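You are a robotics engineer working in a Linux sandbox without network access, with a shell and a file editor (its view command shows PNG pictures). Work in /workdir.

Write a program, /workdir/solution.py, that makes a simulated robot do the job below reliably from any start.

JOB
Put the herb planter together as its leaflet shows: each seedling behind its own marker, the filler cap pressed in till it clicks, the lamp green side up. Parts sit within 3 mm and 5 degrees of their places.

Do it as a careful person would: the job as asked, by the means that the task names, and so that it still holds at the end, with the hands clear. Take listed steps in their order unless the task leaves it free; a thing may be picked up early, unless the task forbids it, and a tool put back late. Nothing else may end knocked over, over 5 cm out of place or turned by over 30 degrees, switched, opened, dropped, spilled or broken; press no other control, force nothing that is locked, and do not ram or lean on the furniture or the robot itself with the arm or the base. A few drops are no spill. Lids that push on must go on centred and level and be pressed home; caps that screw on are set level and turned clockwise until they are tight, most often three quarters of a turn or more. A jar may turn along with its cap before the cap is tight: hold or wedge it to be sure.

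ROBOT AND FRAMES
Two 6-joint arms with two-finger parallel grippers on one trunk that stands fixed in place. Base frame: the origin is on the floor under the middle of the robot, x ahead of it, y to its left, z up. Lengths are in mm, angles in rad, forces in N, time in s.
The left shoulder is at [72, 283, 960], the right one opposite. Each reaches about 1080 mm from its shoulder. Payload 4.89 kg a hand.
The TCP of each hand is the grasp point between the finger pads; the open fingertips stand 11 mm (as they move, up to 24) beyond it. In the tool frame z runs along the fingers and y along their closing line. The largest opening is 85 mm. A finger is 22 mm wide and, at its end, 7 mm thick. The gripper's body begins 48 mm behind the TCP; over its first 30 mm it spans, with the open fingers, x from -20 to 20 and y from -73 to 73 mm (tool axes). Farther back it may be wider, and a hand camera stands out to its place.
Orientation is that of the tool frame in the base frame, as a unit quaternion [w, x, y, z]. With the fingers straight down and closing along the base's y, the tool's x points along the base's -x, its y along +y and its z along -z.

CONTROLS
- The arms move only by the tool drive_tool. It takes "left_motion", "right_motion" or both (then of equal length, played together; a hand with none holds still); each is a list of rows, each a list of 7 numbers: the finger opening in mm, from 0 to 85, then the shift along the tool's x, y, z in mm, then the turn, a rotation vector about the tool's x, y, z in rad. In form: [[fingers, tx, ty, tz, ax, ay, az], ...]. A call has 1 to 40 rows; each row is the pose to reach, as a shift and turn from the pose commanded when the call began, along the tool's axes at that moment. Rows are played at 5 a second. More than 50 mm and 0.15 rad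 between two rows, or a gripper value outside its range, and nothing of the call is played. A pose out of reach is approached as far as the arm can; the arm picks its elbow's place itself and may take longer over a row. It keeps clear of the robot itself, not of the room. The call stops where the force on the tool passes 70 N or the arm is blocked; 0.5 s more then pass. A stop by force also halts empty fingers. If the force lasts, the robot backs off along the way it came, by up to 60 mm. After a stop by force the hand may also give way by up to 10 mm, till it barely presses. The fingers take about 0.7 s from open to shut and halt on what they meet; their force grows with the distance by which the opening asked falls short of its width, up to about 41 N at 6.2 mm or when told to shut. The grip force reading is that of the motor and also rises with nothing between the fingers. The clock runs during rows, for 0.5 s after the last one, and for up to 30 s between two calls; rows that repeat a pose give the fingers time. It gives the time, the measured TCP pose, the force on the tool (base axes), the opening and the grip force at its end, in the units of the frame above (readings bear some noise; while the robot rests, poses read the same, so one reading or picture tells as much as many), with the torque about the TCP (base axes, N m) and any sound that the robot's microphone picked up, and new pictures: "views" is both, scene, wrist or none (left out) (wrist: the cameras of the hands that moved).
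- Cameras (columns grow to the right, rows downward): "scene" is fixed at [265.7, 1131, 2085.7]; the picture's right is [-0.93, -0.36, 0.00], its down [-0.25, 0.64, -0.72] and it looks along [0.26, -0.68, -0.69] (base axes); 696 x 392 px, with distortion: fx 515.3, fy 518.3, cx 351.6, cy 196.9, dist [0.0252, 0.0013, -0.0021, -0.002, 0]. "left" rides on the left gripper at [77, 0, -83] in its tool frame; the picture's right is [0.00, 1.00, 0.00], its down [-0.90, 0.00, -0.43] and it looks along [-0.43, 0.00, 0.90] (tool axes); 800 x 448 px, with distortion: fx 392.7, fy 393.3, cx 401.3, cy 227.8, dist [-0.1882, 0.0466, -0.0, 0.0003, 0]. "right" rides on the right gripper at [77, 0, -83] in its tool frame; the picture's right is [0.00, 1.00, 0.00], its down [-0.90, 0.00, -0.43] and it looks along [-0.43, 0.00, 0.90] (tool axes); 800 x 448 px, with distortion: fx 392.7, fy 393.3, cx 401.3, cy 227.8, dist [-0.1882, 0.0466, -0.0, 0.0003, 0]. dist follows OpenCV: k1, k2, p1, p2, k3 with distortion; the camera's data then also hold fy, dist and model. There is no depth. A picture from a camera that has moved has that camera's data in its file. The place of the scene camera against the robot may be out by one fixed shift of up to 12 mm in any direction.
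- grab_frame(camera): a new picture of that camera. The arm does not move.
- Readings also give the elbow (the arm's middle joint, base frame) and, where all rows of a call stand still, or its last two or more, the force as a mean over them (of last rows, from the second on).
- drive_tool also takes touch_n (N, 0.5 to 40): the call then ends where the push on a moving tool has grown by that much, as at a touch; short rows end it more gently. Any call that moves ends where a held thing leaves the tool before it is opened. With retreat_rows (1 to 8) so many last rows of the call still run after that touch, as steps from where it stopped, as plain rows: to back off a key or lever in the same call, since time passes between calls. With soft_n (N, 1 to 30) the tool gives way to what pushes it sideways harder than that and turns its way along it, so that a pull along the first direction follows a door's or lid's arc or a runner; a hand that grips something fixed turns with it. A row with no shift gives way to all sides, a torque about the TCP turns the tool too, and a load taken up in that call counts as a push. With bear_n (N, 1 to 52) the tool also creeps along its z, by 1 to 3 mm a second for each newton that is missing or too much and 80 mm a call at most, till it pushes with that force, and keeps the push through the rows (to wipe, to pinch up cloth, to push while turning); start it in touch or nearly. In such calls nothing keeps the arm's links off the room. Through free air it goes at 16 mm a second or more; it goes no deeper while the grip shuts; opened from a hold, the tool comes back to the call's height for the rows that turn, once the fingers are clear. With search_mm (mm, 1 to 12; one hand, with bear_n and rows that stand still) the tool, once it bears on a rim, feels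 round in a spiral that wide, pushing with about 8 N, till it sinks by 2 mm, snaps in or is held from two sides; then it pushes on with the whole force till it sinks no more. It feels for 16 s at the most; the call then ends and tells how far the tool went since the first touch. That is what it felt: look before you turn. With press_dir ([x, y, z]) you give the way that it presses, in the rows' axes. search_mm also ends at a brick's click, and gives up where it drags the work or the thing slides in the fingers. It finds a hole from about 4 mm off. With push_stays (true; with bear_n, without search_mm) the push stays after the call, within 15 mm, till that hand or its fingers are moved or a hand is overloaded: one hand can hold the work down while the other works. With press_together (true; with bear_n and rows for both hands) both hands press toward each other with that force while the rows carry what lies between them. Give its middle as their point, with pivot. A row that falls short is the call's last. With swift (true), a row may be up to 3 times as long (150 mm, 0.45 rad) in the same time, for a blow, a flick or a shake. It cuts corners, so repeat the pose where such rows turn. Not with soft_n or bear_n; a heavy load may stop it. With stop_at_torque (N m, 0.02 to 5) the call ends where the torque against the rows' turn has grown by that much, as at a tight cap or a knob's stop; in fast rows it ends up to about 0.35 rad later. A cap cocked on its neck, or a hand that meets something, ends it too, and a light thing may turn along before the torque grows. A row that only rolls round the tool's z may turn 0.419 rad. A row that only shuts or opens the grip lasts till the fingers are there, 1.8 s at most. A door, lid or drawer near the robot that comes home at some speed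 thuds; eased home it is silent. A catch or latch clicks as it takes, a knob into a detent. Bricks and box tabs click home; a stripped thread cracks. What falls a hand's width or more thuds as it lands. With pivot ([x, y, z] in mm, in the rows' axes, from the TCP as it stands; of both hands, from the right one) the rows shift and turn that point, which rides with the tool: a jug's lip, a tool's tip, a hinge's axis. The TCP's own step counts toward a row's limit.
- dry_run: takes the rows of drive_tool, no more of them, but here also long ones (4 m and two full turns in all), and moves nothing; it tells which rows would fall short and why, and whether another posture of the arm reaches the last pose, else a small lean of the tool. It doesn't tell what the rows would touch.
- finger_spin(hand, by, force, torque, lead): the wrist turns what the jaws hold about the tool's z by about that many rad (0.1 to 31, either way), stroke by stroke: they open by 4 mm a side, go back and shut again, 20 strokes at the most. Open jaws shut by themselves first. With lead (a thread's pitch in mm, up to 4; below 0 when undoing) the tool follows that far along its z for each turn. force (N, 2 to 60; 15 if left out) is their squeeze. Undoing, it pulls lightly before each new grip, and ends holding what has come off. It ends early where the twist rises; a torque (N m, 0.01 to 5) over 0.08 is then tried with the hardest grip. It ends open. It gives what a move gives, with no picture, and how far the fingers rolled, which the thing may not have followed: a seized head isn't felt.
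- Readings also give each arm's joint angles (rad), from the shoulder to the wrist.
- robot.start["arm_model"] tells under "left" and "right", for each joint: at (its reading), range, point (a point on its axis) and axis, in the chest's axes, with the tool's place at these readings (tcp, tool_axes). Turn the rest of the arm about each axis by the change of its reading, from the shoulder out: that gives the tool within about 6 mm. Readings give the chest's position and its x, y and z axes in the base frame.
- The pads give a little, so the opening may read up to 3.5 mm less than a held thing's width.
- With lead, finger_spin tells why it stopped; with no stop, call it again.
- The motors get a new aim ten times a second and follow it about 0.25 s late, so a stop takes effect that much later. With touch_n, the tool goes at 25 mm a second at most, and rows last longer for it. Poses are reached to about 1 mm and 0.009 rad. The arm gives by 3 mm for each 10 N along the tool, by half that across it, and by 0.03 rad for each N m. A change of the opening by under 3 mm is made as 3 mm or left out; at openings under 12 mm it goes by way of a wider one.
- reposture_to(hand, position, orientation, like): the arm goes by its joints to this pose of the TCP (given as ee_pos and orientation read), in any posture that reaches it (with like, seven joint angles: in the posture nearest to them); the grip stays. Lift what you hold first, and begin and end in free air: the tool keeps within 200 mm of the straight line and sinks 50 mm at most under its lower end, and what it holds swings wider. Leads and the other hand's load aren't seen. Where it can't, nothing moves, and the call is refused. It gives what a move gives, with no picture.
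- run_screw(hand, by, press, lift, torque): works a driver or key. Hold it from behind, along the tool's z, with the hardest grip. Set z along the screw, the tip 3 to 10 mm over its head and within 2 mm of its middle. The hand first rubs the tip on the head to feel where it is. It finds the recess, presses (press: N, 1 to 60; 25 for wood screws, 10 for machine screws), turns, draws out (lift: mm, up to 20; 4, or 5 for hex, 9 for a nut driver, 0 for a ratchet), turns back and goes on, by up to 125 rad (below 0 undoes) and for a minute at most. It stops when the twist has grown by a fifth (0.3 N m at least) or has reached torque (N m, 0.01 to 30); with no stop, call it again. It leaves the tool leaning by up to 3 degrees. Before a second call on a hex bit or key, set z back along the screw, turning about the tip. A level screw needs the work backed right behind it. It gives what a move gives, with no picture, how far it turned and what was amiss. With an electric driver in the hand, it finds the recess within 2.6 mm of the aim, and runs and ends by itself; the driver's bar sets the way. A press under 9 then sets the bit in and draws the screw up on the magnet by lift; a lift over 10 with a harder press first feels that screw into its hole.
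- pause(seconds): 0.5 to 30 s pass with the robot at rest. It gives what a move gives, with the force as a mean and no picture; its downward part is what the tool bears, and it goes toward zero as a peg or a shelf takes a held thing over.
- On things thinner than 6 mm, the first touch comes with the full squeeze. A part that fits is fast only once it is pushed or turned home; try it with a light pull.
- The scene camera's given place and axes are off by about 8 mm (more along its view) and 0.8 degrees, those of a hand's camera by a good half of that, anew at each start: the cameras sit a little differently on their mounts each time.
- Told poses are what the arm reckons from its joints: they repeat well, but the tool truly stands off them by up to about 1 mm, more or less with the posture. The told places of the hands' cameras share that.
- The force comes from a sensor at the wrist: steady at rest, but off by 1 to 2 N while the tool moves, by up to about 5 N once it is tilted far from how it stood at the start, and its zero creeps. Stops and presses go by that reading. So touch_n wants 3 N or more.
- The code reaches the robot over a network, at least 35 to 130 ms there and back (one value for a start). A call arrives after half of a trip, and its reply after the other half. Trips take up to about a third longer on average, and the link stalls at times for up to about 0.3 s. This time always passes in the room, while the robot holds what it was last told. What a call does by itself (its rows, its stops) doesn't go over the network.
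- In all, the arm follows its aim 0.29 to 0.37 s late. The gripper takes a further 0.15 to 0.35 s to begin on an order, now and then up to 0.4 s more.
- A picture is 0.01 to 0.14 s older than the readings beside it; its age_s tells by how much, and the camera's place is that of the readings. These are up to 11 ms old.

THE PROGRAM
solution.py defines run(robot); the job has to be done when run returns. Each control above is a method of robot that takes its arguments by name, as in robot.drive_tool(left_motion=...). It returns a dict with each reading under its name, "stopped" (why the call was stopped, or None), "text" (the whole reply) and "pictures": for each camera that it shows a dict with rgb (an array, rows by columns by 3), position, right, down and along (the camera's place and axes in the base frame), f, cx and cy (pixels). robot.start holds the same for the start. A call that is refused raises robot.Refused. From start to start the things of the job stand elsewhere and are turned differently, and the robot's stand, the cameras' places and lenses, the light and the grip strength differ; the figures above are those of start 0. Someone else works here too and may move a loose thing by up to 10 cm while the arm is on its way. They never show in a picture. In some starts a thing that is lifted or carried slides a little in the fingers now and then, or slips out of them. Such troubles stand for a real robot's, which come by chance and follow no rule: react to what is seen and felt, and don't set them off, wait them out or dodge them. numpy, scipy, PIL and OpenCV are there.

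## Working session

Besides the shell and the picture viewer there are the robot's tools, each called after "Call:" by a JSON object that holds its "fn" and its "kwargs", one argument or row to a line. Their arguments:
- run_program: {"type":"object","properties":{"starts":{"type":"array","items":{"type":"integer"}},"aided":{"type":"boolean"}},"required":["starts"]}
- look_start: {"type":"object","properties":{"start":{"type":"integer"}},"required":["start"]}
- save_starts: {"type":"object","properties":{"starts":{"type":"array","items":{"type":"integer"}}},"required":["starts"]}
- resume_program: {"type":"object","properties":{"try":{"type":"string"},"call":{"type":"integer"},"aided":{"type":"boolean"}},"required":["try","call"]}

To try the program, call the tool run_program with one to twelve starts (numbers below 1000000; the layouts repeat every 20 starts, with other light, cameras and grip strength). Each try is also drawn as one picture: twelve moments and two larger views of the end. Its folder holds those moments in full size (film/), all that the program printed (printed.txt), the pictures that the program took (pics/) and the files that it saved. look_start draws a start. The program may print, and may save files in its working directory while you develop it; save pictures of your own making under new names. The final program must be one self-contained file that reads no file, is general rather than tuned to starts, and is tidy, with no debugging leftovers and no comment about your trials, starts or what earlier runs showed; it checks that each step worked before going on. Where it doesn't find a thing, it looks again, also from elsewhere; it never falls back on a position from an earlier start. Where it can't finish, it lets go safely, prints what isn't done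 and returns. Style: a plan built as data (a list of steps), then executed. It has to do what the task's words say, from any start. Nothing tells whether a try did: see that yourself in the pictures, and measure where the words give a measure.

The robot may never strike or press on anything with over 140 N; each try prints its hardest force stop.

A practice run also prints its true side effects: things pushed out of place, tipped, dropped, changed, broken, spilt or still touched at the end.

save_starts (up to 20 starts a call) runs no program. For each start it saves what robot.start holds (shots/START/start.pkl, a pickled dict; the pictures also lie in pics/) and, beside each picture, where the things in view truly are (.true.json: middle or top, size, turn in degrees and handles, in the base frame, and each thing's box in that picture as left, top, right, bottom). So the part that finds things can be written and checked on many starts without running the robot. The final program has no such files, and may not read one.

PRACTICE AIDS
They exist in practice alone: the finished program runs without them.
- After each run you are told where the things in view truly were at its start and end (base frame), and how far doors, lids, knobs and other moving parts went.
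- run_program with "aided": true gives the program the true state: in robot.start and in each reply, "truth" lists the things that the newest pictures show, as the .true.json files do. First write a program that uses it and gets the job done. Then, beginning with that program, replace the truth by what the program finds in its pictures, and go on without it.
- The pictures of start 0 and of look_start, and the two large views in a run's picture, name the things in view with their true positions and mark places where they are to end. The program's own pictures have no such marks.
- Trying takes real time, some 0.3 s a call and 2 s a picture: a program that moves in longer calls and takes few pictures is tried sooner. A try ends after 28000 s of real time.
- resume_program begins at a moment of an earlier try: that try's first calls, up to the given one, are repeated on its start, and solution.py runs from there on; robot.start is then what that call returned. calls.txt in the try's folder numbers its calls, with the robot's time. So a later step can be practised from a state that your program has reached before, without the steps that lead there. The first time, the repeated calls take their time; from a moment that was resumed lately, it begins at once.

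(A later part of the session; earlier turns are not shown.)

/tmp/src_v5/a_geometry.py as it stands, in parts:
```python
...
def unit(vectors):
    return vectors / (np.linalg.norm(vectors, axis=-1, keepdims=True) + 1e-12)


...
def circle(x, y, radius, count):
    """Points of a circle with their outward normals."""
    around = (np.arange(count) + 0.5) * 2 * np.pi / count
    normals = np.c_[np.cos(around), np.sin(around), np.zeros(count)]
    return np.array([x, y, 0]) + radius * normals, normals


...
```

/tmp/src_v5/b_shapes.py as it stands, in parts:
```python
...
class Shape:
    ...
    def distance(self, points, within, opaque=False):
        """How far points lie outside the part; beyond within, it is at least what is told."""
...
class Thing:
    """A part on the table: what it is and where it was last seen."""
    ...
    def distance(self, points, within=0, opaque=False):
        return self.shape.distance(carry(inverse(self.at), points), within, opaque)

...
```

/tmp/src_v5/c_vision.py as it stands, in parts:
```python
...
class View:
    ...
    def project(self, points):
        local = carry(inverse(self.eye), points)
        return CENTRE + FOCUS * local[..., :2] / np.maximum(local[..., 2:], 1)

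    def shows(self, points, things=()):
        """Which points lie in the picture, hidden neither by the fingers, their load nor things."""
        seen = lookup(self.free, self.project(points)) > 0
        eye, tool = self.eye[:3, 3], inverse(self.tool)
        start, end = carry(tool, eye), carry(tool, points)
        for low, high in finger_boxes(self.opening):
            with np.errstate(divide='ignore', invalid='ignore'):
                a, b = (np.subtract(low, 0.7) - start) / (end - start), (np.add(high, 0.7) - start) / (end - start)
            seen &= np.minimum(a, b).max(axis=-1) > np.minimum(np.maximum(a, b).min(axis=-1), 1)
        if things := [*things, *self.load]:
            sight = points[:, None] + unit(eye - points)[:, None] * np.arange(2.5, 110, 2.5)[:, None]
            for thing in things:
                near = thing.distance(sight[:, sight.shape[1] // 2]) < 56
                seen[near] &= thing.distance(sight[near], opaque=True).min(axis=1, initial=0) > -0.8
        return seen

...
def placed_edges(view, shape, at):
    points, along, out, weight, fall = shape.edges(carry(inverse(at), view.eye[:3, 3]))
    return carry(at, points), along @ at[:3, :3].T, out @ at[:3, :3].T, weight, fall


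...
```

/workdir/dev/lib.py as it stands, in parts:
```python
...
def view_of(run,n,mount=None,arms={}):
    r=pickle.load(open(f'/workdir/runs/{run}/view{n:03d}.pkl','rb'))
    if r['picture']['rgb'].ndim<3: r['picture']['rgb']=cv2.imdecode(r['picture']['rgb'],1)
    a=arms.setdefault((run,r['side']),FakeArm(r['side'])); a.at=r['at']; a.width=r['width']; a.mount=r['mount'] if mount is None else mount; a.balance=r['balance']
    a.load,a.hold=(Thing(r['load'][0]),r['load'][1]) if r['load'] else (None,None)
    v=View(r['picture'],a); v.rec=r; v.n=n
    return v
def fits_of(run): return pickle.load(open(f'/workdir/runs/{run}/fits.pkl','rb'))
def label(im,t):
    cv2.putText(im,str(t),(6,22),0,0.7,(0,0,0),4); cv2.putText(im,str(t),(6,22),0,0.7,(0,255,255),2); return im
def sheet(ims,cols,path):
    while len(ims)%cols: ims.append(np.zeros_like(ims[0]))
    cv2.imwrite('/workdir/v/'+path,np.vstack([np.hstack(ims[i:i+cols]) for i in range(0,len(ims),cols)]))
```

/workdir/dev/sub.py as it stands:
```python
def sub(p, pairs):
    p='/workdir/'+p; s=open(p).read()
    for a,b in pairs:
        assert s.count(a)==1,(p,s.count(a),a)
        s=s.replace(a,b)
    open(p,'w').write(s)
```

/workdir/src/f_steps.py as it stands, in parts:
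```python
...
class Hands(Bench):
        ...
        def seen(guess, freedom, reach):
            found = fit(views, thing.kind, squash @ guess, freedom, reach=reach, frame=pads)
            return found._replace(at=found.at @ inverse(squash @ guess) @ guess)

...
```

```bash
cd /workdir; cat dev/mock.py; cat dev/lib.py; cat dev/refit.py; ls runs/029_start216 | head -30; ls shots
```

```text
"""mock.py LAYOUT [seed] [slip=kind] [move=kind] [lean=deg] [yaw=deg]: kinematic stand-in for the robot"""
import sys, glob, json, os
MOCK=True
layout=int(sys.argv[1]); opts=dict(a.split('=') for a in sys.argv[2:])
TRACE='/tmp/mock_'+'_'.join(sys.argv[1:]).replace(' ','')+'.txt'
exec(compile(''.join(open(f).read() for f in sorted(glob.glob('/workdir/src/*.py'))),'src','exec'),globals())
cv2.setNumThreads(1)
rng=np.random.default_rng(int(opts.get('seed',0)))
NAMES={'planter trough':'trough','water-level float':'float','planter deck':'deck','net cup':'cup','lamp post':'post','grow lamp':'lamp','filler cap':'cap'}
T={}
for f in sorted(glob.glob(f'/workdir/shots/{layout}/pics/*.true.json')):
    for t in json.load(open(f))['things']: T[(t['name'],tuple(t['centre']))]=t
world=[]
for t in T.values():
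    k=NAMES.get(t['name'],t['name'])
    if k not in SHAPES: continue
    if t['tilt']>20: at=shift(*t['centre'][:2],750)@SHAPES[k].resting(turn(X,77),float(opts.get('yaw',90)))
    else: at=shift(*t['centre'][:2],t['foot_top_z'][0]+SHAPES[k].height)@turn(Z,t['yaw'])
    world.append(Thing(k,at))
trough=[t for t in world if t.kind=='trough'][0]
if 'cup' in opts:
    c=max((t for t in world if t.kind=='cup'),key=lambda t:t.at[0,3]); c.at=shift(*map(float,opts['cup'].split(',')),750)@c.shape.resting(turn(X,float(opts.get('cuplean',0))),float(opts.get('yaw',90)))
world.append(Thing('leaflet',shift(1030,trough.at[1,3],750)@turn(Z,-90)))
def seats(kind):
    return [trough.at@shift(z=10*(s.base=='deck'))@shift(*s.seat) for s in PLAN if isinstance(s,Insert) and s.kind==kind]
def support(t):
    """height by which it is over what carries it"""
    for s in seats(t.kind):
        if np.hypot(*(t.at-s)[:2,3])<4 and t.at[2,2]>0.98: return t.at[2,3]-s[2,3]
    if t.home is not None and np.hypot(*(t.at-t.home)[:2,3])<4 and angle(t.at[:3,2],t.home[:3,2])<5: return t.at[2,3]-t.home[2,3]
    return t.skin[:,2].min()-750
for t in world: t.home=t.at
def scatter(t,centre,radius,lean):
    for _ in range(500):
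        xy=centre[:2]+rng.uniform(-radius,radius,2)
        at=shift(*xy,750)@t.shape.resting(turn(X,lean),rng.uniform(0,360) if t.shape.skin[:,0].max()<100 else np.degrees(np.arctan2(t.at[1,0],t.at[0,0]))+rng.uniform(-10,10))
        skin=carry(at,t.shape.skin)
        if skin[:,0].min()>610 and all(o.distance(skin,10).min()>3 for o in world if o is not t): t.at=t.home=at; print('MOCK put',t.kind,at[:3,3],at[:3,2]); return
        radius+=0.2
def fit(views,kind,guess,freedom,things=(),reach=3.0,frame=None,calibrate=False):
    shape=SHAPES[kind]; count=0
    if np.allclose(views[0].tool,np.eye(4)):
        tool=views[0].arm.at; S=np.diag([1,np.linalg.norm(guess[1,:3]),1,1]); g=inverse(S)@guess
        vs=[copy(v) for v in views]
        for v in vs: v.tool=tool
        f=_mockfit(vs,kind,tool@g,freedom,things,reach)
        return f._replace(at=inverse(tool)@f.at@inverse(g)@guess)
    for v in views:
        e=placed_edges(v,shape,guess); count+=e[3]@v.shows(e[0],[Thing(kind,guess),*things])
    g=Thing(kind,guess)
    for t in world:
        if t.kind==kind and np.linalg.norm(t.middle-g.middle)<2*reach+2:
            at=nearest(shape,t.at,guess)
            if turned(at,guess)<16: return Fit(shift(*rng.normal(0,0.15,3))@at,0.9*count/(count+3),0.9,count,np.eye(4))
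    return Fit(guess,0.2,0.1 if shape.patches else 0.7,count,np.eye(4))
_mockfit=fit
def search(views,shape,stances,low,high,step,most=8):
    out=[]
    for t in world:
        if t.shape is shape and (t.middle[:2]>low).all() and (t.middle[:2]<high).all() and any(v.covers(t.skin) for v in views):
            for s in stances:
                m=Thing(t.kind,s).middle
                if abs(m[2]-t.middle[2])<7 and turned(nearest(shape,t.at,s),s)<11: out.append(shift(*(t.middle-m)[:2])@s); break
    return out
class Robot:
    class Refused(Exception): pass
    def __init__(s):
        s.at={'left':shift(684,340,1060)@DOWN,'right':shift(531,-178,1096)@DOWN}; s.w={'left':85.,'right':85.}; s.held={'left':None,'right':None}; s.t=0; s.hits=set(); s.lifted=0
        s.start=s.reply()
    def reply(s,side=None,stopped=None,**k):
        o=dict(stopped=stopped,time_s=s.t,pictures={},**k)
        for a,at in s.at.items():
            x,y,z,w=Rotation.from_matrix(at[:3,:3]).as_quat()
            o.update({a+'_orientation':[w,x,y,z],a+'_ee_pos':at[:3,3].round(1),a+'_grip_width':s.w[a],a+'_contact_force':0,a+'_finger_force':2*bool(s.held[a])})
        if side:
            e=s.at[side]@LENS
            o['pictures'][side]=dict(rgb=np.full((448,800,3),128,np.uint8),f=392.7,fy=393.3,cx=401.3,cy=227.8,dist=[-0.1882,0.0466,0,0,0],right=e[:3,0],down=e[:3,1],along=e[:3,2])
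        return o
    def grab_frame(s,camera): return s.reply(camera)
    def drive_tool(s,views='none',touch_n=None,bear_n=None,search_mm=None,press_dir=None,**m):
        (key,rows),=m.items(); side=key.split('_')[0]; base=s.at[side]; stopped=None; extra={}
        arm=[a for a in _state['bench'].arms if a.side==side][0]
        assert 1<=len(rows)<=40
        poses=[base]+[base@shift(*r[1:4])@twist(r[4:]) for r in rows]
        for a,b in zip(poses,poses[1:]):
            if apart(a,b)>50 or np.radians(turned(a,b))>0.15: raise s.Refused('row too long %.1f %.1f'%(apart(a,b),turned(a,b)))
        ask=rows[0][0]
        if s.held[side] and ask>s.w[side]+1:
            t=s.held[side][0]; s.held[side]=None; h=support(t); t.at=shift(z=-h)@t.at; t.home=t.at
            if h>13: print('MOCK let fall',t.kind,h)
        if not s.held[side]:
            w=ask
            if ask<s.w[side]-3 and arm.grip:
                for t in world:
                    pts=box_points((-11,0,fingertip(ask)-30),(11,0,fingertip(ask)),1.5); ys=np.arange(0,s.w[side]/2,0.25)
                    if t.distance(carry(base,pts),50).min()>45: continue
                    if t.kind=='deck' and arm.grip.width in (51,29): s.held[side]=(t,inverse(base)@t.at); w=arm.grip.width; s.lifted=0; break
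                    out=[[y for y in ys if t.distance(carry(base,pts+sg*y*Y),3,opaque=True).min()<0.1] for sg in (-1,1)]
                    if all(out) and out[0][-1]+out[1][-1]>ask:
                        w_=out[0][-1]+out[1][-1]; t.at=shift(*base[:3,1]*(out[1][-1]-out[0][-1])/-2)@t.at
                        s.held[side]=(t,inverse(base)@t.at); w=ask+0.6 if 'seedling' in t.kind else min(w_,max(ask+3,w_-5)) if t.kind=='cup' else w_; s.lifted=0; break
            s.w[side]=w
        for p in poses[1:]:
            s.t+=0.2; was=s.at[side]; s.at[side]=p
            if arm.posture(p).slack<-1: print('MOCK out of reach',side,p[:3,3],arm.posture(p).slack)
            if s.held[side]:
                t,h=s.held[side]; t.at=p@h; s.lifted+=apart(was,p)
                if support(t)<-0.2 and touch_n:
                    s.at[side]=shift(z=-support(t))@p; t.at=s.at[side]@h; stopped='changed as was asked'; break
                if opts.get('slip') and opts['slip'] in t.kind and s.lifted>float(opts.get('after',90)):
                    opts.pop('slip'); s.held[side]=None; s.w[side]=ask
                    scatter(t,t.middle,40,float(opts.get('lean',(t.shape.lies or [0])[0]))); stopped='stopped: the held thing left the tool'; break
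            elif opts.get('move') and 'STATE' in open(TRACE).read() and (tgt:=_state.get('target')) and opts['move'] in tgt.kind:
                t=min((t for t in world if t.kind==opts.get('what',tgt.kind)),key=lambda t:apart(t.at,tgt.at)); opts.pop('move'); scatter(t,t.middle,70,0 if 0 in t.shape.stands or not t.shape.lies else t.shape.lies[0])
            hand=carry(p,np.vstack(hand_points(round(s.w[side]))))
            cap=[t for t in world if t.kind=='cap'][0]
            if touch_n and s.w[side]==0 and cap.distance(hand).min()<0: stopped='changed as was asked'; break
            load=s.held[side][0] if s.held[side] else None
            for t in world:
                if t is load or t.kind=='cap' and s.w[side]==0: continue
                d=min(t.distance(hand).min(),t.distance(arm.posture(p).bones,70).min()-55)
                if load and not any(np.hypot(*(load.at-q)[:2,3])<4 for q in seats(load.kind)+[load.home]): d=min(d,t.distance(load.skin).min())
                if d<-0.5 and (t.kind,load and load.kind) not in s.hits and not (t.kind=='deck' and arm.grip and arm.grip.width in (51,29)) and not (arm.grip and t.distance(carry(p,[[0,0,15]]))[0]<12):
                    s.hits.add((t.kind,load and load.kind)); print('MOCK hit',side,t.kind,load and load.kind,'%.1f'%d,p[:3,3])
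        if bear_n and s.w[side]==0 and bear_n>25: extra['heard']='snap'
        s.t+=0.5
        return s.reply(side if views!='none' else None,stopped,**extra)
exec(compile(open('/workdir/dev/hooks.py').read(),'hooks','exec'),globals())
_wrap(Hands,'fetch',lambda self,thing,*a:_state.update(target=thing))
r=Robot(); run(r)
bad=[t.kind for t in world if seats(t.kind) and not any(sits(t.shape,t.at,s) for s in seats(t.kind))]
builtins.print('==',sys.argv[1:],'BAD' if bad else 'ok',bad,'robot %.0f s cpu %.0f s calls %d views %d'%(r.t,time.process_time()-_t0,_state['calls'],len(_views)))
import glob, pickle, time, sys
_src=''.join(open(f).read() for f in sorted(glob.glob('/workdir/src/*.py')))
exec(compile(_src,'src','exec'),globals())
STARTS=(0,4,5,7,8,10,11,12,14,17,18,19)
class FakeArm:
    def __init__(s,side):
        s.side=side; s.width=85; s.camera_offset=np.zeros(3); s.mount=np.eye(4); s.balance=np.ones(3,np.float32); s.load=None
def load(s):
    L=pickle.load(open(f'/workdir/runs/006_start{s}/log.pkl','rb'))
    arms={k:FakeArm(k) for k in ('left','right')}
    views=[]
    offs={'left':[],'right':[]}
    for o in L:
        side=list(o['pictures'])[0]; a=arms[side]; a.width=o[side+'_grip_width']; a.at=shift(*o[side+'_ee_pos'])
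        v=View(o['pictures'][side],a); views.append(v)
    truth={}
    for o in L:
        for t in o['truth']: truth[(t['name'],tuple(t['centre']))]=t
    return arms,views,list(truth.values())
NAMES={'planter trough':'trough','water-level float':'float','planter deck':'deck','net cup':'cup','lamp post':'post','grow lamp':'lamp','filler cap':'cap'}
def true_pose(t):
    k=NAMES.get(t['name'],t['name'])
    if k not in SHAPES: return k,None
    top=t['foot_top_z'][1]
    if 'seedling' in k: top=t['foot_top_z'][0]+68
    return k,shift(t['centre'][0],t['centre'][1],top)@turn(Z,t['yaw'])
def draw(view,items,img=None,scale=1):
    im=(view.rgb[:,:,::-1].copy() if img is None else img)
    if scale!=1 and img is None: im=cv2.resize(im,None,fx=scale,fy=scale,interpolation=cv2.INTER_CUBIC)
    for shape,at,col in items:
        p=placed_edges(view,shape,at)[0]; it=Thing.__new__(Thing); it.shape=shape; it.at=at
        p=p[view.shows(p,[it])]
        for u in (view.project(p)+0.5)*scale-0.5: cv2.circle(im,(int(round(u[0]*16)),int(round(u[1]*16))),12,col,-1,cv2.LINE_AA,4)
    return im
np.set_printoptions(precision=2,suppress=True,linewidth=200)
def view_of(run,n,mount=None,arms={}):
    r=pickle.load(open(f'/workdir/runs/{run}/view{n:03d}.pkl','rb'))
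    if r['picture']['rgb'].ndim<3: r['picture']['rgb']=cv2.imdecode(r['picture']['rgb'],1)
    a=arms.setdefault((run,r['side']),FakeArm(r['side'])); a.at=r['at']; a.width=r['width']; a.mount=r['mount'] if mount is None else mount; a.balance=r['balance']
    a.load,a.hold=(Thing(r['load'][0]),r['load'][1]) if r['load'] else (None,None)
    v=View(r['picture'],a); v.rec=r; v.n=n
    return v
def fits_of(run): return pickle.load(open(f'/workdir/runs/{run}/fits.pkl','rb'))
def label(im,t):
    cv2.putText(im,str(t),(6,22),0,0.7,(0,0,0),4); cv2.putText(im,str(t),(6,22),0,0.7,(0,255,255),2); return im
def sheet(ims,cols,path):
    while len(ims)%cols: ims.append(np.zeros_like(ims[0]))
    cv2.imwrite('/workdir/v/'+path,np.vstack([np.hstack(ims[i:i+cols]) for i in range(0,len(ims),cols)]))
from lib import *
import re
# refit.py 'regex of trace lines' runs...: repeats those fits with the current source
pat=sys.argv[1]; D=[]
for run in sys.argv[2:]:
    F=fits_of(run)
    for l in open(f'../runs/{run}/trace.txt'):
        m=re.search(r'fit#(\d+)',l)
        if not m or not re.search(pat,l): continue
        f=F[int(m[1])]; vs=[view_of(run,n,f['mount']) for n in f['views']]
        if 'HAND' in l: vs=[v.in_tool_frame() for v in vs]
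        r=fit(vs,f['kind'],f['guess'],f['freedom'],[Thing(*t) for t in f['things']],f['reach'],f['frame'])
        d=np.r_[r.at[:3,3]-f['guess'][:3,3],np.degrees(rotvec(r.at@inverse(f['guess']))),r.edges]; D.append(d)
        print(run[4:],m[0],f['kind'],r.at[:3,3],d,'n%d'%r.count)
print('mean',np.mean(D,axis=0))
calls.txt
film
film.png
fits.pkl
pics
printed.txt
solution.py
state000.pkl
state030.pkl
state050.pkl
state085.pkl
state099.pkl
state113.pkl
state127.pkl
state141.pkl
state155.pkl
state169.pkl
state183.pkl
state197.pkl
state211.pkl
trace.txt
view000.pkl
view001.pkl
view002.pkl
view003.pkl
view004.pkl
view005.pkl
view006.pkl
view007.pkl
view008.pkl
0
1
10
11
12
13
14
15
16
17
18
19
2
3
4
5
6
7
8
9
```

```bash
cd /workdir; grep -n -E "STATE|PRINT|CAL|HUNT|LOSE|SLIDE|LOWERED" runs/029_start216/trace.txt | cut -c1-200 | head -90
```

```text
1:   0.1    0 STATE 0 find the parts
14:   5.1   38 CAL right [ 789.98 -207.73  780.58] mount [ 0.28 -3.96  0.63] [ 0.42  0.33 -0.  ]
26:   9.3   81 CAL left [789.83  49.78 824.37] mount [-2.23  4.29  2.06] [0.05 0.68 0.06]
61:  49.0  162 STATE 30 float into its tube
80:  50.2  208 LOWERED float left 1.6 early 0.0 side [ 0.23 -0.23] tool [ 0.15  0.08 -0.99] roll -2
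84:  50.3  212 STATE 50 deck onto the trough
102:  52.5  254   SLIDE deck [-0.31 -1.2   3.94] [ 0.47 -0.17  0.17]
103:  52.5  254 PRINT deck onto the trough: the deck has slid in the fingers
106:  53.1  254 STATE 62 deck onto the trough
114:  54.5  289 LOWERED deck left -2.6 early 0.0 side [-6.17  0.11] tool [ 0.01  0.   -1.  ] roll -115
119:  54.6  293 HUNT deck [791.3   48.02 835.59]
125:  55.3  319 LOSE trough [791.3   48.01 825.59]
140:  69.3  356 HUNTED deck [785.59  48.38 834.59] [ 0. -0.  1.] []
141:  69.3  356 PRINT deck onto the trough: the deck does not sit right
142:  69.3  356 STATE 85 deck onto the trough
147:  70.0  380 PRINT deck onto the trough: the trough is not where it was
148:  70.0  380 HUNT trough [798.36  54.79 826.44]
155:  70.6  400 LOSE trough [798.36  54.79 826.44]
167:  84.0  437 HUNTED trough [803.13  42.06 825.74] [-0.  0.  1.] []
168:  84.0  437 STATE 99 deck onto the trough
173:  84.7  460 PRINT deck onto the trough: the trough is not where it was
174:  84.7  460 HUNT trough [803.13  42.06 825.74]
181:  85.3  481 LOSE trough [803.13  42.06 825.74]
194:  98.9  517 HUNTED trough [803.46  41.99 825.73] [0. 0. 1.] []
195:  98.9  517 STATE 113 deck onto the trough
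200:  99.6  541 PRINT deck onto the trough: the trough is not where it was
201:  99.6  541 HUNT trough [803.46  41.99 825.73]
208: 100.2  562 LOSE trough [803.46  41.99 825.73]
221: 114.8  599 HUNTED trough [803.24  42.   825.84] [0. 0. 1.] []
222: 114.8  599 STATE 127 deck onto the trough
227: 115.6  623 PRINT deck onto the trough: the trough is not where it was
228: 115.6  623 HUNT trough [803.24  42.   825.84]
235: 116.3  644 LOSE trough [803.24  42.   825.84]
247: 131.9  682 HUNTED trough [803.61  41.93 825.65] [0. 0. 1.] []
248: 131.9  682 STATE 141 deck onto the trough
253: 132.7  706 PRINT deck onto the trough: the trough is not where it was
254: 132.7  706 HUNT trough [803.61  41.93 825.65]
261: 133.4  727 LOSE trough [803.61  41.93 825.65]
274: 149.5  765 HUNTED trough [803.23  41.78 825.8 ] [-0.  0.  1.] []
275: 149.5  765 STATE 155 deck onto the trough
280: 150.2  789 PRINT deck onto the trough: the trough is not where it was
281: 150.2  789 HUNT trough [803.23  41.78 825.8 ]
288: 150.9  810 LOSE trough [803.23  41.78 825.8 ]
300: 166.3  847 HUNTED trough [803.28  41.98 825.66] [-0.  0.  1.] []
301: 166.3  847 STATE 169 deck onto the trough
306: 167.0  872 PRINT deck onto the trough: the trough is not where it was
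307: 167.0  872 HUNT trough [803.28  41.98 825.66]
314: 167.8  892 LOSE trough [803.28  41.98 825.66]
327: 184.1  931 HUNTED trough [803.35  42.11 825.67] [0. 0. 1.] []
328: 184.1  931 STATE 183 deck onto the trough
333: 184.8  955 PRINT deck onto the trough: the trough is not where it was
334: 184.8  955 HUNT trough [803.35  42.11 825.67]
341: 185.4  976 LOSE trough [803.35  42.11 825.67]
353: 200.7 1012 HUNTED trough [803.24  41.68 825.52] [-0.  0.  1.] []
354: 200.7 1012 STATE 197 deck onto the trough
359: 201.6 1038 PRINT deck onto the trough: the trough is not where it was
360: 201.6 1038 HUNT trough [803.24  41.68 825.52]
367: 202.3 1058 LOSE trough [803.24  41.68 825.52]
379: 220.3 1098 HUNTED trough [803.34  42.07 825.66] [0. 0. 1.] []
380: 220.3 1098 STATE 211 deck onto the trough
385: 221.2 1123 PRINT deck onto the trough: the trough is not where it was
386: 221.3 1129 PRINT Not done: deck onto the trough; net cup for the mint; net cup for the dill; net cup for the sage; sage seedling; dill seedling; mint seedling; sage marker; dill marker; mint mark
```

```bash
cd /workdir; grep -H "CAL" runs/*/trace.txt | sed 's/runs\///; s/\/trace.txt: *[0-9.]* *[0-9]* CAL//' | sort -k2,2 -s | cut -c1-150
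```

```text
021_start100 left [789.22  -0.86 823.75] mount [-1.9   2.52 -0.24] [-0.1  -0.08 -0.3 ]
021_start101 left [790.43  49.76 824.97] mount [ 1.41  3.66 -8.06] [0.32 0.06 0.1 ]
021_start102 left [790.01  50.59 824.61] mount [3.   1.46 0.98] [ 0.01 -0.06  0.4 ]
021_start103 left [790.47 100.35 824.99] mount [ 1.33  3.11 -6.69] [0.2  0.5  0.45]
021_start104 left [789.91 -50.61 824.42] mount [-3.28 -1.03  4.2 ] [0.8  0.24 0.28]
021_start105 left [790.26 149.74 825.11] mount [-0.41  1.74 -3.21] [-0.19  0.42 -0.17]
021_start109 left [790.82  99.92 824.64] mount [-3.48  2.48 -1.19] [ 0.1  -0.09 -0.03]
021_start111 left [790.65   0.34 825.42] mount [2.56 2.06 1.7 ] [-0.08  0.11 -0.59]
021_start112 left [790.63 -49.33 824.16] mount [ 5.78 -3.61 -3.12] [ 0.05  0.03 -0.06]
021_start116 left [790.19  50.1  825.1 ] mount [ 0.98 -0.4  -6.08] [-0.21  0.24 -0.33]
021_start119 left [789.89  50.55 825.23] mount [-0.96 -4.07 -2.89] [ 0.06 -0.1  -0.34]
022_start100 left [789.15  -0.92 823.97] mount [-1.93  2.94 -0.15] [-0.04 -0.1  -0.29]
022_start101 left [790.46  49.79 824.65] mount [ 1.81  3.53 -7.83] [0.33 0.02 0.08]
022_start102 left [789.97  50.87 824.32] mount [2.97 1.27 1.09] [ 0.04 -0.03  0.39]
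022_start119 left [789.92  50.59 825.05] mount [-1.   -3.99 -2.77] [ 0.09 -0.09 -0.33]
029_start201 left [789.7   49.55 824.41] mount [-4.87 -3.65  2.23] [-0.38 -0.19 -0.3 ]
029_start202 left [790.77  49.25 825.42] mount [ 0.4   1.46 -5.66] [ 0.28 -0.16  0.24]
029_start204 left [790.55 -49.93 825.69] mount [ -2.31   4.8  -10.42] [ 0.08 -0.1   0.3 ]
029_start209 left [789.53  99.07 824.04] mount [-1.89  2.11 -7.38] [ 0.37  0.12 -0.1 ]
029_start213 left [789.68  49.99 824.5 ] mount [-1.87  0.02 -3.86] [ 0.49 -0.05  0.24]
029_start216 left [789.83  49.78 824.37] mount [-2.23  4.29  2.06] [0.05 0.68 0.06]
030_start201 left [789.75  49.53 824.56] mount [-5.08 -3.39  2.08] [-0.39 -0.16 -0.26]
030_start216 left [789.91  49.74 824.46] mount [-2.18  4.58  1.97] [0.08 0.66 0.06]
021_start100 right [ 789.86 -256.3   779.61] mount [0.18 1.62 1.32] [ 0.2  -0.05 -0.21]
021_start101 right [ 790.61 -206.4   780.29] mount [ 1.27 -3.27 -0.46] [0.44 0.28 0.46]
021_start102 right [ 790.57 -204.73  779.01] mount [ 6.68 -3.03 -4.7 ] [-0.17  0.29  0.05]
021_start103 right [ 790.82 -154.78  780.7 ] mount [-0.9   2.79 -2.96] [ 0.02  0.14 -0.04]
021_start104 right [ 803.32 -305.03  780.19] mount [4.63 0.78 9.94] [-0.57  0.33 -0.44]
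021_start105 right [ 789.79 -104.66  780.38] mount [ 4.1  -0.4  -6.84] [-0.36  0.26 -0.01]
021_start109 right [ 790.49 -154.34  780.68] mount [ 0.49  4.23 -0.91] [0.07 0.41 0.09]
021_start109 right [ 790.45 -154.24  780.94] mount [ 0.4   4.06 -1.05] [0.03 0.44 0.15]
021_start111 right [ 790.29 -254.52  780.22] mount [ 2.06 -1.59  8.03] [-0.    0.33  0.07]
021_start112 right [ 789.82 -305.1   779.76] mount [-1.84  5.68 12.32] [ 0.06 -0.16  0.03]
021_start113 right [ 791.33 -204.58  780.27] mount [ 3.53 -7.29  3.59] [-0.19 -0.33 -0.28]
021_start116 right [ 789.7  -203.45  780.35] mount [1.87 2.52 4.39] [-0.49  0.62 -0.13]
021_start119 right [ 789.77 -204.32  780.17] mount [ 6.93  3.05 -3.98] [ 0.12  0.26 -0.39]
022_start100 right [ 789.9  -256.3   779.55] mount [0.3  1.8  1.36] [ 0.23 -0.07 -0.22]
022_start101 right [ 790.54 -206.32  780.19] mount [ 1.4  -3.47 -0.37] [0.43 0.28 0.45]
022_start102 right [ 790.47 -204.63  779.21] mount [ 7.35 -2.78 -4.88] [-0.15  0.22  0.01]
022_start119 right [ 789.78 -204.31  780.28] mount [ 7.01  3.13 -4.07] [ 0.12  0.25 -0.38]
029_start201 right [ 790.65 -205.27  781.33] mount [0.3  4.5  0.77] [-0.15 -0.33 -0.09]
029_start202 right [ 790.1  -204.72  780.54] mount [1.74 2.45 0.95] [-0.07 -0.11  0.08]
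029_start204 right [ 803.91 -304.95  780.3 ] mount [-4.27  2.8   2.46] [-0.22 -0.48  0.03]
029_start209 right [ 790.18 -155.42  779.76] mount [ 1.13  3.52 -5.33] [ 0.23 -0.4   0.08]
029_start213 right [ 789.98 -204.12  780.03] mount [2.68 1.38 1.68] [-0.04  0.12 -0.6 ]
029_start216 right [ 789.98 -207.73  780.58] mount [ 0.28 -3.96  0.63] [ 0.42  0.33 -0.  ]
030_start201 right [ 790.68 -205.24  781.4 ] mount [0.24 4.56 0.75] [-0.15 -0.32 -0.09]
030_start216 right [ 790.07 -207.89  780.19] mount [ 0.54 -3.81  0.89] [ 0.48  0.28 -0.  ]
```

```bash
cd /workdir; sed -n 84,141p runs/029_start216/trace.txt | cut -c1-230
```

```text
  50.3  212 STATE 50 deck onto the trough
  50.4  217 view 30 right [ 731.1  107.5 1001.1] call 51
  50.5  223 view 31 right [ 752.3   25.6 1000.2] call 52
  50.6  229 view 32 right [ 798.4  -35.5 1001.5] call 53
  50.7  229   fit#104 trough [30, 31, 32] [791.3   48.01 825.59] d [ 0.35 -0.19  0.25] [-0.08  0.01  0.05] e0.65 c0.97 n357 
  50.7  229 FETCH deck [ 789.98 -207.73  780.58] right cost 8.5 ((0, -34.4, -4), 0, 51, 4.5) tilt 0 slack 173 roll -4
  50.8  237 view 33 right [ 789.6 -242.4  862.7] call 54
  50.9  237   fit#105 deck [33] [ 790.25 -207.17  780.8 ] d [0.26 0.56 0.22] [0.   0.02 0.06] e0.94 c0.79 n151 
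  50.9  242   call 56 right {'touch_n': 5} [790.4, -241.5, 793.6] F [-0.2, -0.2, 0.0] w 62.0 62.3 0.1 
  50.9  243   call 57 right {} [790.4, -241.5, 793.5] F [-0.1, -0.3, 0.5] w 62.0 62.3 0.0 
  50.9  243 view 34 right [ 790.4 -241.5  793.5] call 57
  51.0  243   fit#106 deck [33, 34] [ 790.29 -207.16  780.71] d [ 0.05  0.01 -0.1 ] [-0.    0.   -0.01] e0.96 c0.87 n232 
  51.0  245   call 58 right {} [790.1, -241.7, 793.6] F [0.2, -0.2, 0.0] w 0.0 50.9 36.7 
  51.1  246 view 35 right [ 790.1 -241.7  849.3] call 59
  51.1  246   fit#107 deck [35] [-0.11 33.07 12.89] d [-0.3  -1.33  0.09] [-0.01 -0.07  0.23] e0.92 c0.97 n76 HAND
  51.2  253 view 36 right [758.5  48.1 918.6] call 60
  51.3  254 view 37 right [758.4  48.2 904.5] call 61
  51.3  254   fit#108 deck [36, 37] [-0.15 34.06 12.62] d [-0.33 -0.34 -0.17] [-0.55 -0.85  0.01] e0.37 c0.71 n153 HAND
  52.5  254   SLIDE deck [-0.31 -1.2   3.94] [ 0.47 -0.17  0.17]
  52.5  254 PRINT deck onto the trough: the deck has slid in the fingers
  52.5  254 view 38 right [758.4  48.2 904.5] call 62
  52.5  254   fit#144 deck [38] [-0.23 33.19 17.  ] d [ 0.   -0.   -0.02] [ 0.02 -0.02  0.02] e0.76 c0.74 n80 HAND
  53.1  254 STATE 62 deck onto the trough
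  53.2  258 view 39 right [758.   48.2 922. ] call 63
  53.2  259 view 40 right [757.6  48.  907.9] call 64
  53.3  259   fit#180 deck [39, 40] [-0.21 33.19 17.02] d [ 0.02 -0.    0.  ] [-0.01  0.    0.  ] e0.78 c0.67 n160 HAND
  54.5  265   call 66 right {'touch_n': 5} [758.1, 48.3, 861.7] F [0.3, -0.5, -1.4] w 0.0 50.9 36.8 
  54.5  270   call 69 right {'touch_n': 5} [757.9, 48.5, 858.0] F [0.0, -0.3, -1.3] w 0.0 50.9 36.7 {'stopped': 'TOUCH'}
  54.5  272   call 70 right {'bear_n': 10} [757.8, 49.0, 854.8] F [-5.1, 1.0, 6.4] w 0.0 50.9 36.6 
  54.5  289   call 71 right {'bear_n': 10, 'search_mm': 3} [751.8, 48.3, 849.7] F [-1.2, -1.0, 8.4] w 0.0 50.9 36.7 {'the right tool went since the first touch': '[-6.2, -0.6, -5.5]'}
  54.5  289 LOWERED deck left -2.6 early 0.0 side [-6.17  0.11] tool [ 0.01  0.   -1.  ] roll -115
  54.5  292   call 72 right {} [751.7, 48.3, 849.6] F [0.0, 0.0, 0.3] w 62.0 62.3 0.0 
  54.6  293   OFF call 73 right aim [752.89  48.59 919.69] off [-0.19 -0.39 -3.79] [-0.08  0.08  0.  ]
  54.6  293 view 41 right [752.7  48.2 915.9] call 73
  54.6  293   fit#216 deck [41] [790.03  49.57 836.94] d [-1.28  1.55  1.35] [-0.22  0.18 -1.29] e0.19 c0.86 n148 
  54.6  293 HUNT deck [791.3   48.02 835.59]
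  54.8  308 view 42 left [ 789.   143.9 1001.3] call 75
  54.9  313 view 43 left [ 773.5   54.1 1003.7] call 76
  55.0  319 view 44 left [ 731.   -27.1 1002.1] call 77
  55.2  319   fit#217 deck [42, 43, 44] [785.59  48.38 834.59] d [-5.71  0.35 -1.  ] [ 0.09  0.05 -0.19] e0.85 c0.93 n581 
  55.3  319   fit#218 trough [42, 43, 44] [790.24  47.99 825.86] d [-1.06 -0.02  0.28] [ 0.01 -0.01 -0.35] e0.47 c0.70 n80 
  55.3  319 LOSE trough [791.3   48.01 825.59]
  55.4  319   fit#219 mint seedling [43, 44] [824.78 255.43 824.15] d [ 0.07  0.52 -0.63] [-0. -0. -0.] e0.72 c0.95 n124 
  63.5  319   searched trough 2 0
  63.5  319   searched trough 3 0
  63.5  319   searched trough 4 0
  63.7  337 view 45 right [ 609.6 -459.9 1004.5] call 79
  63.8  340 view 46 right [ 610.  -239.7 1004.8] call 80
  63.9  342 view 47 right [ 610.   -20.7 1004.4] call 81
  64.0  351 view 48 left [ 609.5  460.3 1004.7] call 83
  64.1  354 view 49 left [ 610.   239.4 1004.2] call 84
  64.2  356 view 50 left [ 609.    20.3 1004.4] call 85
  66.2  356   fit#253 trough [45, 46, 47] [803.55  41.98 825.87] d [-3.45  0.2   0.5 ] [-0.14 -0.02  3.44] e0.92 c0.70 n85 
  66.3  356   fit#254 trough [45, 46, 47] [802.45  56.85 826.71] d [2.45 1.07 1.34] [-0.11  0.02 -0.79] e0.87 c0.70 n75 
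  66.4  356   fit#256 trough [45, 46, 47] [803.65  41.96 825.83] d [-3.35  0.18  0.47] [-0.13  0.01 -0.83] e0.91 c0.70 n86 
  69.3  356   fit#267 trough [48, 49, 50] [798.36  54.79 826.44] d [-1.64 -4.21  1.08] [0.26 0.08 0.03] e0.90 c0.70 n96 
  69.3  356 HUNTED deck [785.59  48.38 834.59] [ 0. -0.  1.] []
  69.3  356 PRINT deck onto the trough: the deck does not sit right
```

```bash
cd /workdir; cp -r src /tmp/src_v6; PYTHONPATH=dev python3 - <<'EOF'
from sub import sub
sub('src/c_vision.py',[("""        if things := [*things, *self.load]:
            sight = points[:, None] + unit(eye - points)[:, None] * np.arange(2.5, 110, 2.5)[:, None]
            for thing in things:
                near = thing.distance(sight[:, sight.shape[1] // 2]) < 56
                seen[near] &= thing.distance(sight[near], opaque=True).min(axis=1, initial=0) > -0.8
""","""        for group, stride in ((things, 2.5), (self.load, 6)):
            sight = points[:, None] + unit(eye - points)[:, None] * stride * np.arange(1, 44)[:, None]
            for thing in group:
                near = thing.distance(sight[:, 21]) < 22 * stride
                seen[near] &= thing.distance(sight[near], opaque=True).min(axis=1, initial=0) > -0.8
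""")])
EOF
for r in 030_start201 030_start216; do echo $r; grep -n -E "STATE .* (deck onto|lamp|net cup for the mint|last)" runs/$r/trace.txt; done; sed -n '/STATE .* deck onto/,/STATE .* net cup/p' runs/030_start216/trace.txt | cut -c1-200; sed -n '/STATE .* lamp/,/STATE .* last/p' runs/030_start201/trace.txt | cut -c1-200
```

```text
030_start201
82:  50.0  203 STATE 47 deck onto the trough
106:  52.2  244 STATE 65 net cup for the mint
449:  91.9  790 STATE 310 lamp, green side up
475:  93.3  832 STATE 330 last look at the planter
030_start216
115:  84.0  296 STATE 62 deck onto the trough
141:  87.0  348 STATE 81 net cup for the mint
  84.0  296 STATE 62 deck onto the trough
  84.0  296 FETCH deck [ 790.4  -207.05  779.77] right cost 8.5 ((0, -34.4, -4), 0, 51, 4.5) tilt 0 slack 173 roll -4
  84.1  301 view 40 right [ 790.3 -241.4  862.6] call 63
  84.2  301   fit#204 deck [40] [ 790.78 -207.14  780.58] d [ 0.38 -0.09  0.82] [0.   0.04 0.02] e0.95 c0.85 n150 
  84.2  306   call 65 right {'touch_n': 5} [790.6, -241.4, 793.4] F [0.3, -0.3, 0.7] w 62.0 62.3 0.0 
  84.2  307   call 66 right {} [790.6, -241.4, 793.3] F [0.1, -0.3, 0.6] w 62.0 62.3 0.1 
  84.3  307 view 41 right [ 790.6 -241.4  793.3] call 66
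  84.3  307   fit#205 deck [41] [ 790.87 -207.03  780.44] d [ 0.08  0.11 -0.15] [-0.01  0.02 -0.  ] e0.96 c0.87 n82 
  84.4  307   fit#206 deck [40, 41] [ 790.85 -207.07  780.46] d [-0.02 -0.05  0.03] [ 0.    0.03 -0.01] e0.97 c0.86 n232 
  84.4  310   call 67 right {} [790.5, -241.3, 793.4] F [0.6, -0.3, 0.3] w 0.0 50.9 36.4 
  84.4  311 view 42 right [ 790.6 -241.5  848.5] call 68
  84.5  311   fit#207 deck [42] [-0.06 33.83 14.74] d [ 0.15 -0.57  1.9 ] [-0.05 -1.4  -0.27] e0.42 c0.97 n76 HAND
  85.2  311   SLIDE deck [-0.09 -1.21  5.1 ] [ 1.06 -0.02  0.11]
  85.3  318 view 43 right [835.5  24.4 939.4] call 69
  85.3  318   fit#243 trough [43] [789.4   48.17 825.46] d [-1.6   0.01  0.07] [-0.   -0.   -0.06] e0.46 c0.96 n49 
  85.4  320 view 44 right [757.9  48.9 923.7] call 70
  85.5  322 view 45 right [757.8  48.8 909.2] call 71
  85.5  322   fit#244 deck [44, 45] [-0.39 33.34 18.74] d [-0.02  0.18  0.17] [-0.1  -0.04  0.  ] e0.79 c0.67 n159 HAND
  86.8  328   call 73 right {'touch_n': 5} [757.0, 48.4, 864.4] F [0.3, -0.2, -1.6] w 0.0 50.9 37.0 
  86.8  334   call 77 right {'touch_n': 5} [757.8, 49.0, 859.3] F [0.1, -0.4, -1.0] w 0.0 50.9 36.6 {'stopped': 'TOUCH'}
  86.9  336   call 78 right {'bear_n': 10} [757.1, 49.6, 856.0] F [-2.2, 0.0, 5.9] w 0.0 50.9 36.7 
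  86.9  345   call 79 right {'bear_n': 10, 'search_mm': 3} [756.7, 48.3, 850.8] F [1.1, 0.6, 1.3] w 0.0 50.9 37.1 {'stopped': 'stopped in row 6 (right hand): it sank and bears again, or is held from t
  86.9  345 LOWERED deck left -2.7 early 0.0 side [-0.62 -0.24] tool [ 0.02  0.   -1.  ] roll -115
  86.9  346   call 80 right {} [756.5, 48.2, 850.8] F [0.3, -0.4, 0.0] w 62.0 62.3 0.1 
  87.0  348 view 46 right [761.3  48.5 920.8] call 81
  87.0  348   fit#280 deck [46] [788.61  47.51 835.73] d [-2.38 -0.65  0.34] [-0.14 -0.12 -0.69] e0.98 c0.79 n145 
  87.0  348 STATE 81 net cup for the mint
  91.9  790 STATE 310 lamp, green side up
  92.1  790 FETCH lamp [ 790.81 -317.2   787.47] right cost 10.0 ((0, 0, -6), 0, 36, 9) tilt 10 slack 139 roll 2
  92.2  794 view 121 right [ 805.5 -316.7  864.8] call 311
  92.3  794   fit#779 lamp [121] [ 791.03 -317.05  787.58] d [0.22 0.15 0.11] [-0.    0.01  0.04] e0.95 c0.98 n193 
  92.3  799   call 313 right {'touch_n': 5} [793.6, -317.3, 795.9] F [-0.1, -0.6, 0.4] w 50.0 50.4 0.0 
  92.3  800   call 314 right {} [793.5, -317.3, 796.0] F [-0.1, -0.1, 0.4] w 50.0 50.4 0.0 
  92.4  800 view 122 right [ 793.5 -317.3  796. ] call 314
  92.4  800   fit#780 lamp [122] [ 790.93 -317.05  788.3 ] d [-0.11 -0.    0.72] [ 0.  0. -0.] e0.98 c0.98 n135 
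  92.5  800   fit#781 lamp [121, 122] [ 790.87 -317.05  788.05] d [-0.06  0.   -0.25] [-0.    0.02 -0.  ] e0.96 c0.99 n329 
  92.5  802   call 315 right {} [793.5, -317.3, 796.1] F [-0.4, -0.8, 0.1] w 0.0 36.0 41.5 
  92.5  803 view 123 right [ 793.3 -317.2  829.6] call 316
  92.6  803   fit#782 lamp [123] [1.27 0.29 7.57] d [-0.01  0.29 -0.7 ] [ 0.04 -0.03 -0.24] e0.95 c0.98 n124 HAND
  92.7  811 view 124 right [ 821.3   -3.9 1059.2] call 317
  92.8  813 view 125 right [ 692.2   47.8 1058.5] call 318
  92.9  813   fit#783 deck [124, 125] [790.76  49.46 836.41] d [ 0.41 -0.21 -0.19] [-0.04 -0.04 -0.04] e0.48 c0.55 n183 
  93.0  816 view 126 right [ 802.1   47.1 1042.8] call 319
  93.1  817 view 127 right [ 801.7   46.7 1029.2] call 320
  93.1  817   fit#784 lamp [126, 127] [1.25 0.31 7.45] d [-0.03  0.31 -0.82] [ 0.14  0.02 -0.23] e0.89 c0.99 n248 HAND
  93.2  819   call 322 right {'touch_n': 5} [802.9, 47.1, 1017.4] F [0.2, -0.1, -0.5] w 0.0 36.0 41.4 
  93.2  825   call 326 right {'touch_n': 5} [802.3, 46.9, 1007.7] F [-0.3, -0.2, -0.2] w 0.0 36.0 41.6 
  93.2  826   call 327 right {'touch_n': 5} [802.5, 47.0, 1000.9] F [0.5, -0.2, -0.5] w 0.0 36.0 41.9 
  93.2  828   call 328 right {'touch_n': 5} [802.5, 47.2, 996.1] F [0.1, -0.5, 1.7] w 0.0 36.0 41.3 {'stopped': 'TOUCH'}
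  93.2  828 LOWERED lamp left 1.4 early 0.0 side [0.53 0.06] tool [ 0.    0.17 -0.99] roll -112
  93.2  830   call 329 right {} [802.5, 47.2, 996.1] F [0.1, -0.4, 0.8] w 50.0 50.4 0.0 
  93.2  832 view 128 right [ 801.7   35.2 1064.5] call 330
  93.3  832   fit#785 lamp [128] [803.01  49.48 987.65] d [ 0.7  -0.12  0.05] [ 0.34 -0.24 -0.01] e0.95 c0.98 n193 
  93.3  832 STATE 330 last look at the planter
```

```bash
cd /workdir/dev; python refit.py 'fit#243 ' 030_start216; python refit.py 'fit#783 ' 030_start201; cat sf.py; cat > t16.py <<'EOF'
from lib import *
ims=[]
for run,n in (('030_start216',243),('030_start201',783)):
    f=fits_of(run)[n]; vs=[view_of(run,k,f['mount']) for k in f['views']]
    things=[Thing(*t) for t in f['things']]
    r=fit(vs,f['kind'],f['guess'],f['freedom'],things,f['reach'],f['frame'])
    for v in vs:
        im=v.rgb[:,:,::-1].copy(); p=placed_edges(v,SHAPES[f['kind']],r.at)[0]; s=v.shows(p,[Thing(f['kind'],r.at)]+things)
        for u,k in zip(v.project(p),s): cv2.circle(im,(int(u[0]),int(u[1])),1,(0,0,255) if k else (255,0,0),-1)
        ims.append(label(im,'%s %d e%.2f n%d'%(run,v.n,r.edges,r.count)))
sheet(ims,2,'t16.png')
EOF
python t16.py
```

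```text
start216 fit#243 trough [789.4   48.17 825.46] [-1.6   0.01  0.08 -0.   -0.   -0.05  0.89] n24
mean [-1.6   0.01  0.08 -0.   -0.   -0.05  0.89]
start201 fit#783 deck [790.77  49.46 836.41] [ 0.41 -0.2  -0.19 -0.04 -0.04 -0.04  0.78] n109
mean [ 0.41 -0.2  -0.19 -0.04 -0.04 -0.04  0.78]
from lib import *
# fit overlays: run fit#[:view,view] ...   (crops around the part)
def overlay(run,f,n,tag,S=400):
    v=view_of(run,n,f['mount']); sh=SHAPES[f['kind']]
    if f['at'][2,3]<300 and abs(f['at'][0,3])<300: v=v.in_tool_frame()
    u=np.clip(v.project(carry(f['at'],sh.skin)),0,[WIDE,HIGH]); c=(u.min(0)+u.max(0))/2; half=max((u.max(0)-u.min(0)).max()/2+10,40); sc=S/2/half
    M=np.array([[sc,0,S/2-sc*c[0]],[0,sc,S/2-sc*c[1]]])
    im=cv2.warpAffine(v.rgb[:,:,::-1],M,(S,S),flags=cv2.INTER_CUBIC)
    p,nr,tg,w,cl=find_edges(v,sh,f['at'],[Thing(f['kind'],f['at'])]+[Thing(*t) for t in f['things']],2.0)
    miss=dot(v.project(p)-tg,nr)*min(1,apart(v.eye,f['at'])/200)
    for q,m,c_ in zip(v.project(p)@M[:,:2].T+M[:,2],miss,cl):
        cv2.circle(im,(int(q[0]*16),int(q[1]*16)),18,(0,255,0) if abs(m)<0.9 and c_>0.25 else (0,0,255),-1,cv2.LINE_AA,4)
    return label(im,f"{tag} {f['kind']} v{n}")
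if __name__=='__main__':
    run=sys.argv[1]; F=fits_of(run); jobs=[]
    for a in sys.argv[2:]:
        k=int(a.split(':')[0]); f=F[k]
        jobs+=[(f,n,f'#{k}') for n in ([int(x) for x in a.split(':')[1].split(',')] if ':' in a else f['views'][-2:])]
    S=400 if len(jobs)>4 else 700
    ims=[overlay(run,*j,S) for j in jobs]
    sheet(ims,min(len(ims),4 if len(ims)>6 else 3 if len(ims)>4 else 2),'sf.png')
```

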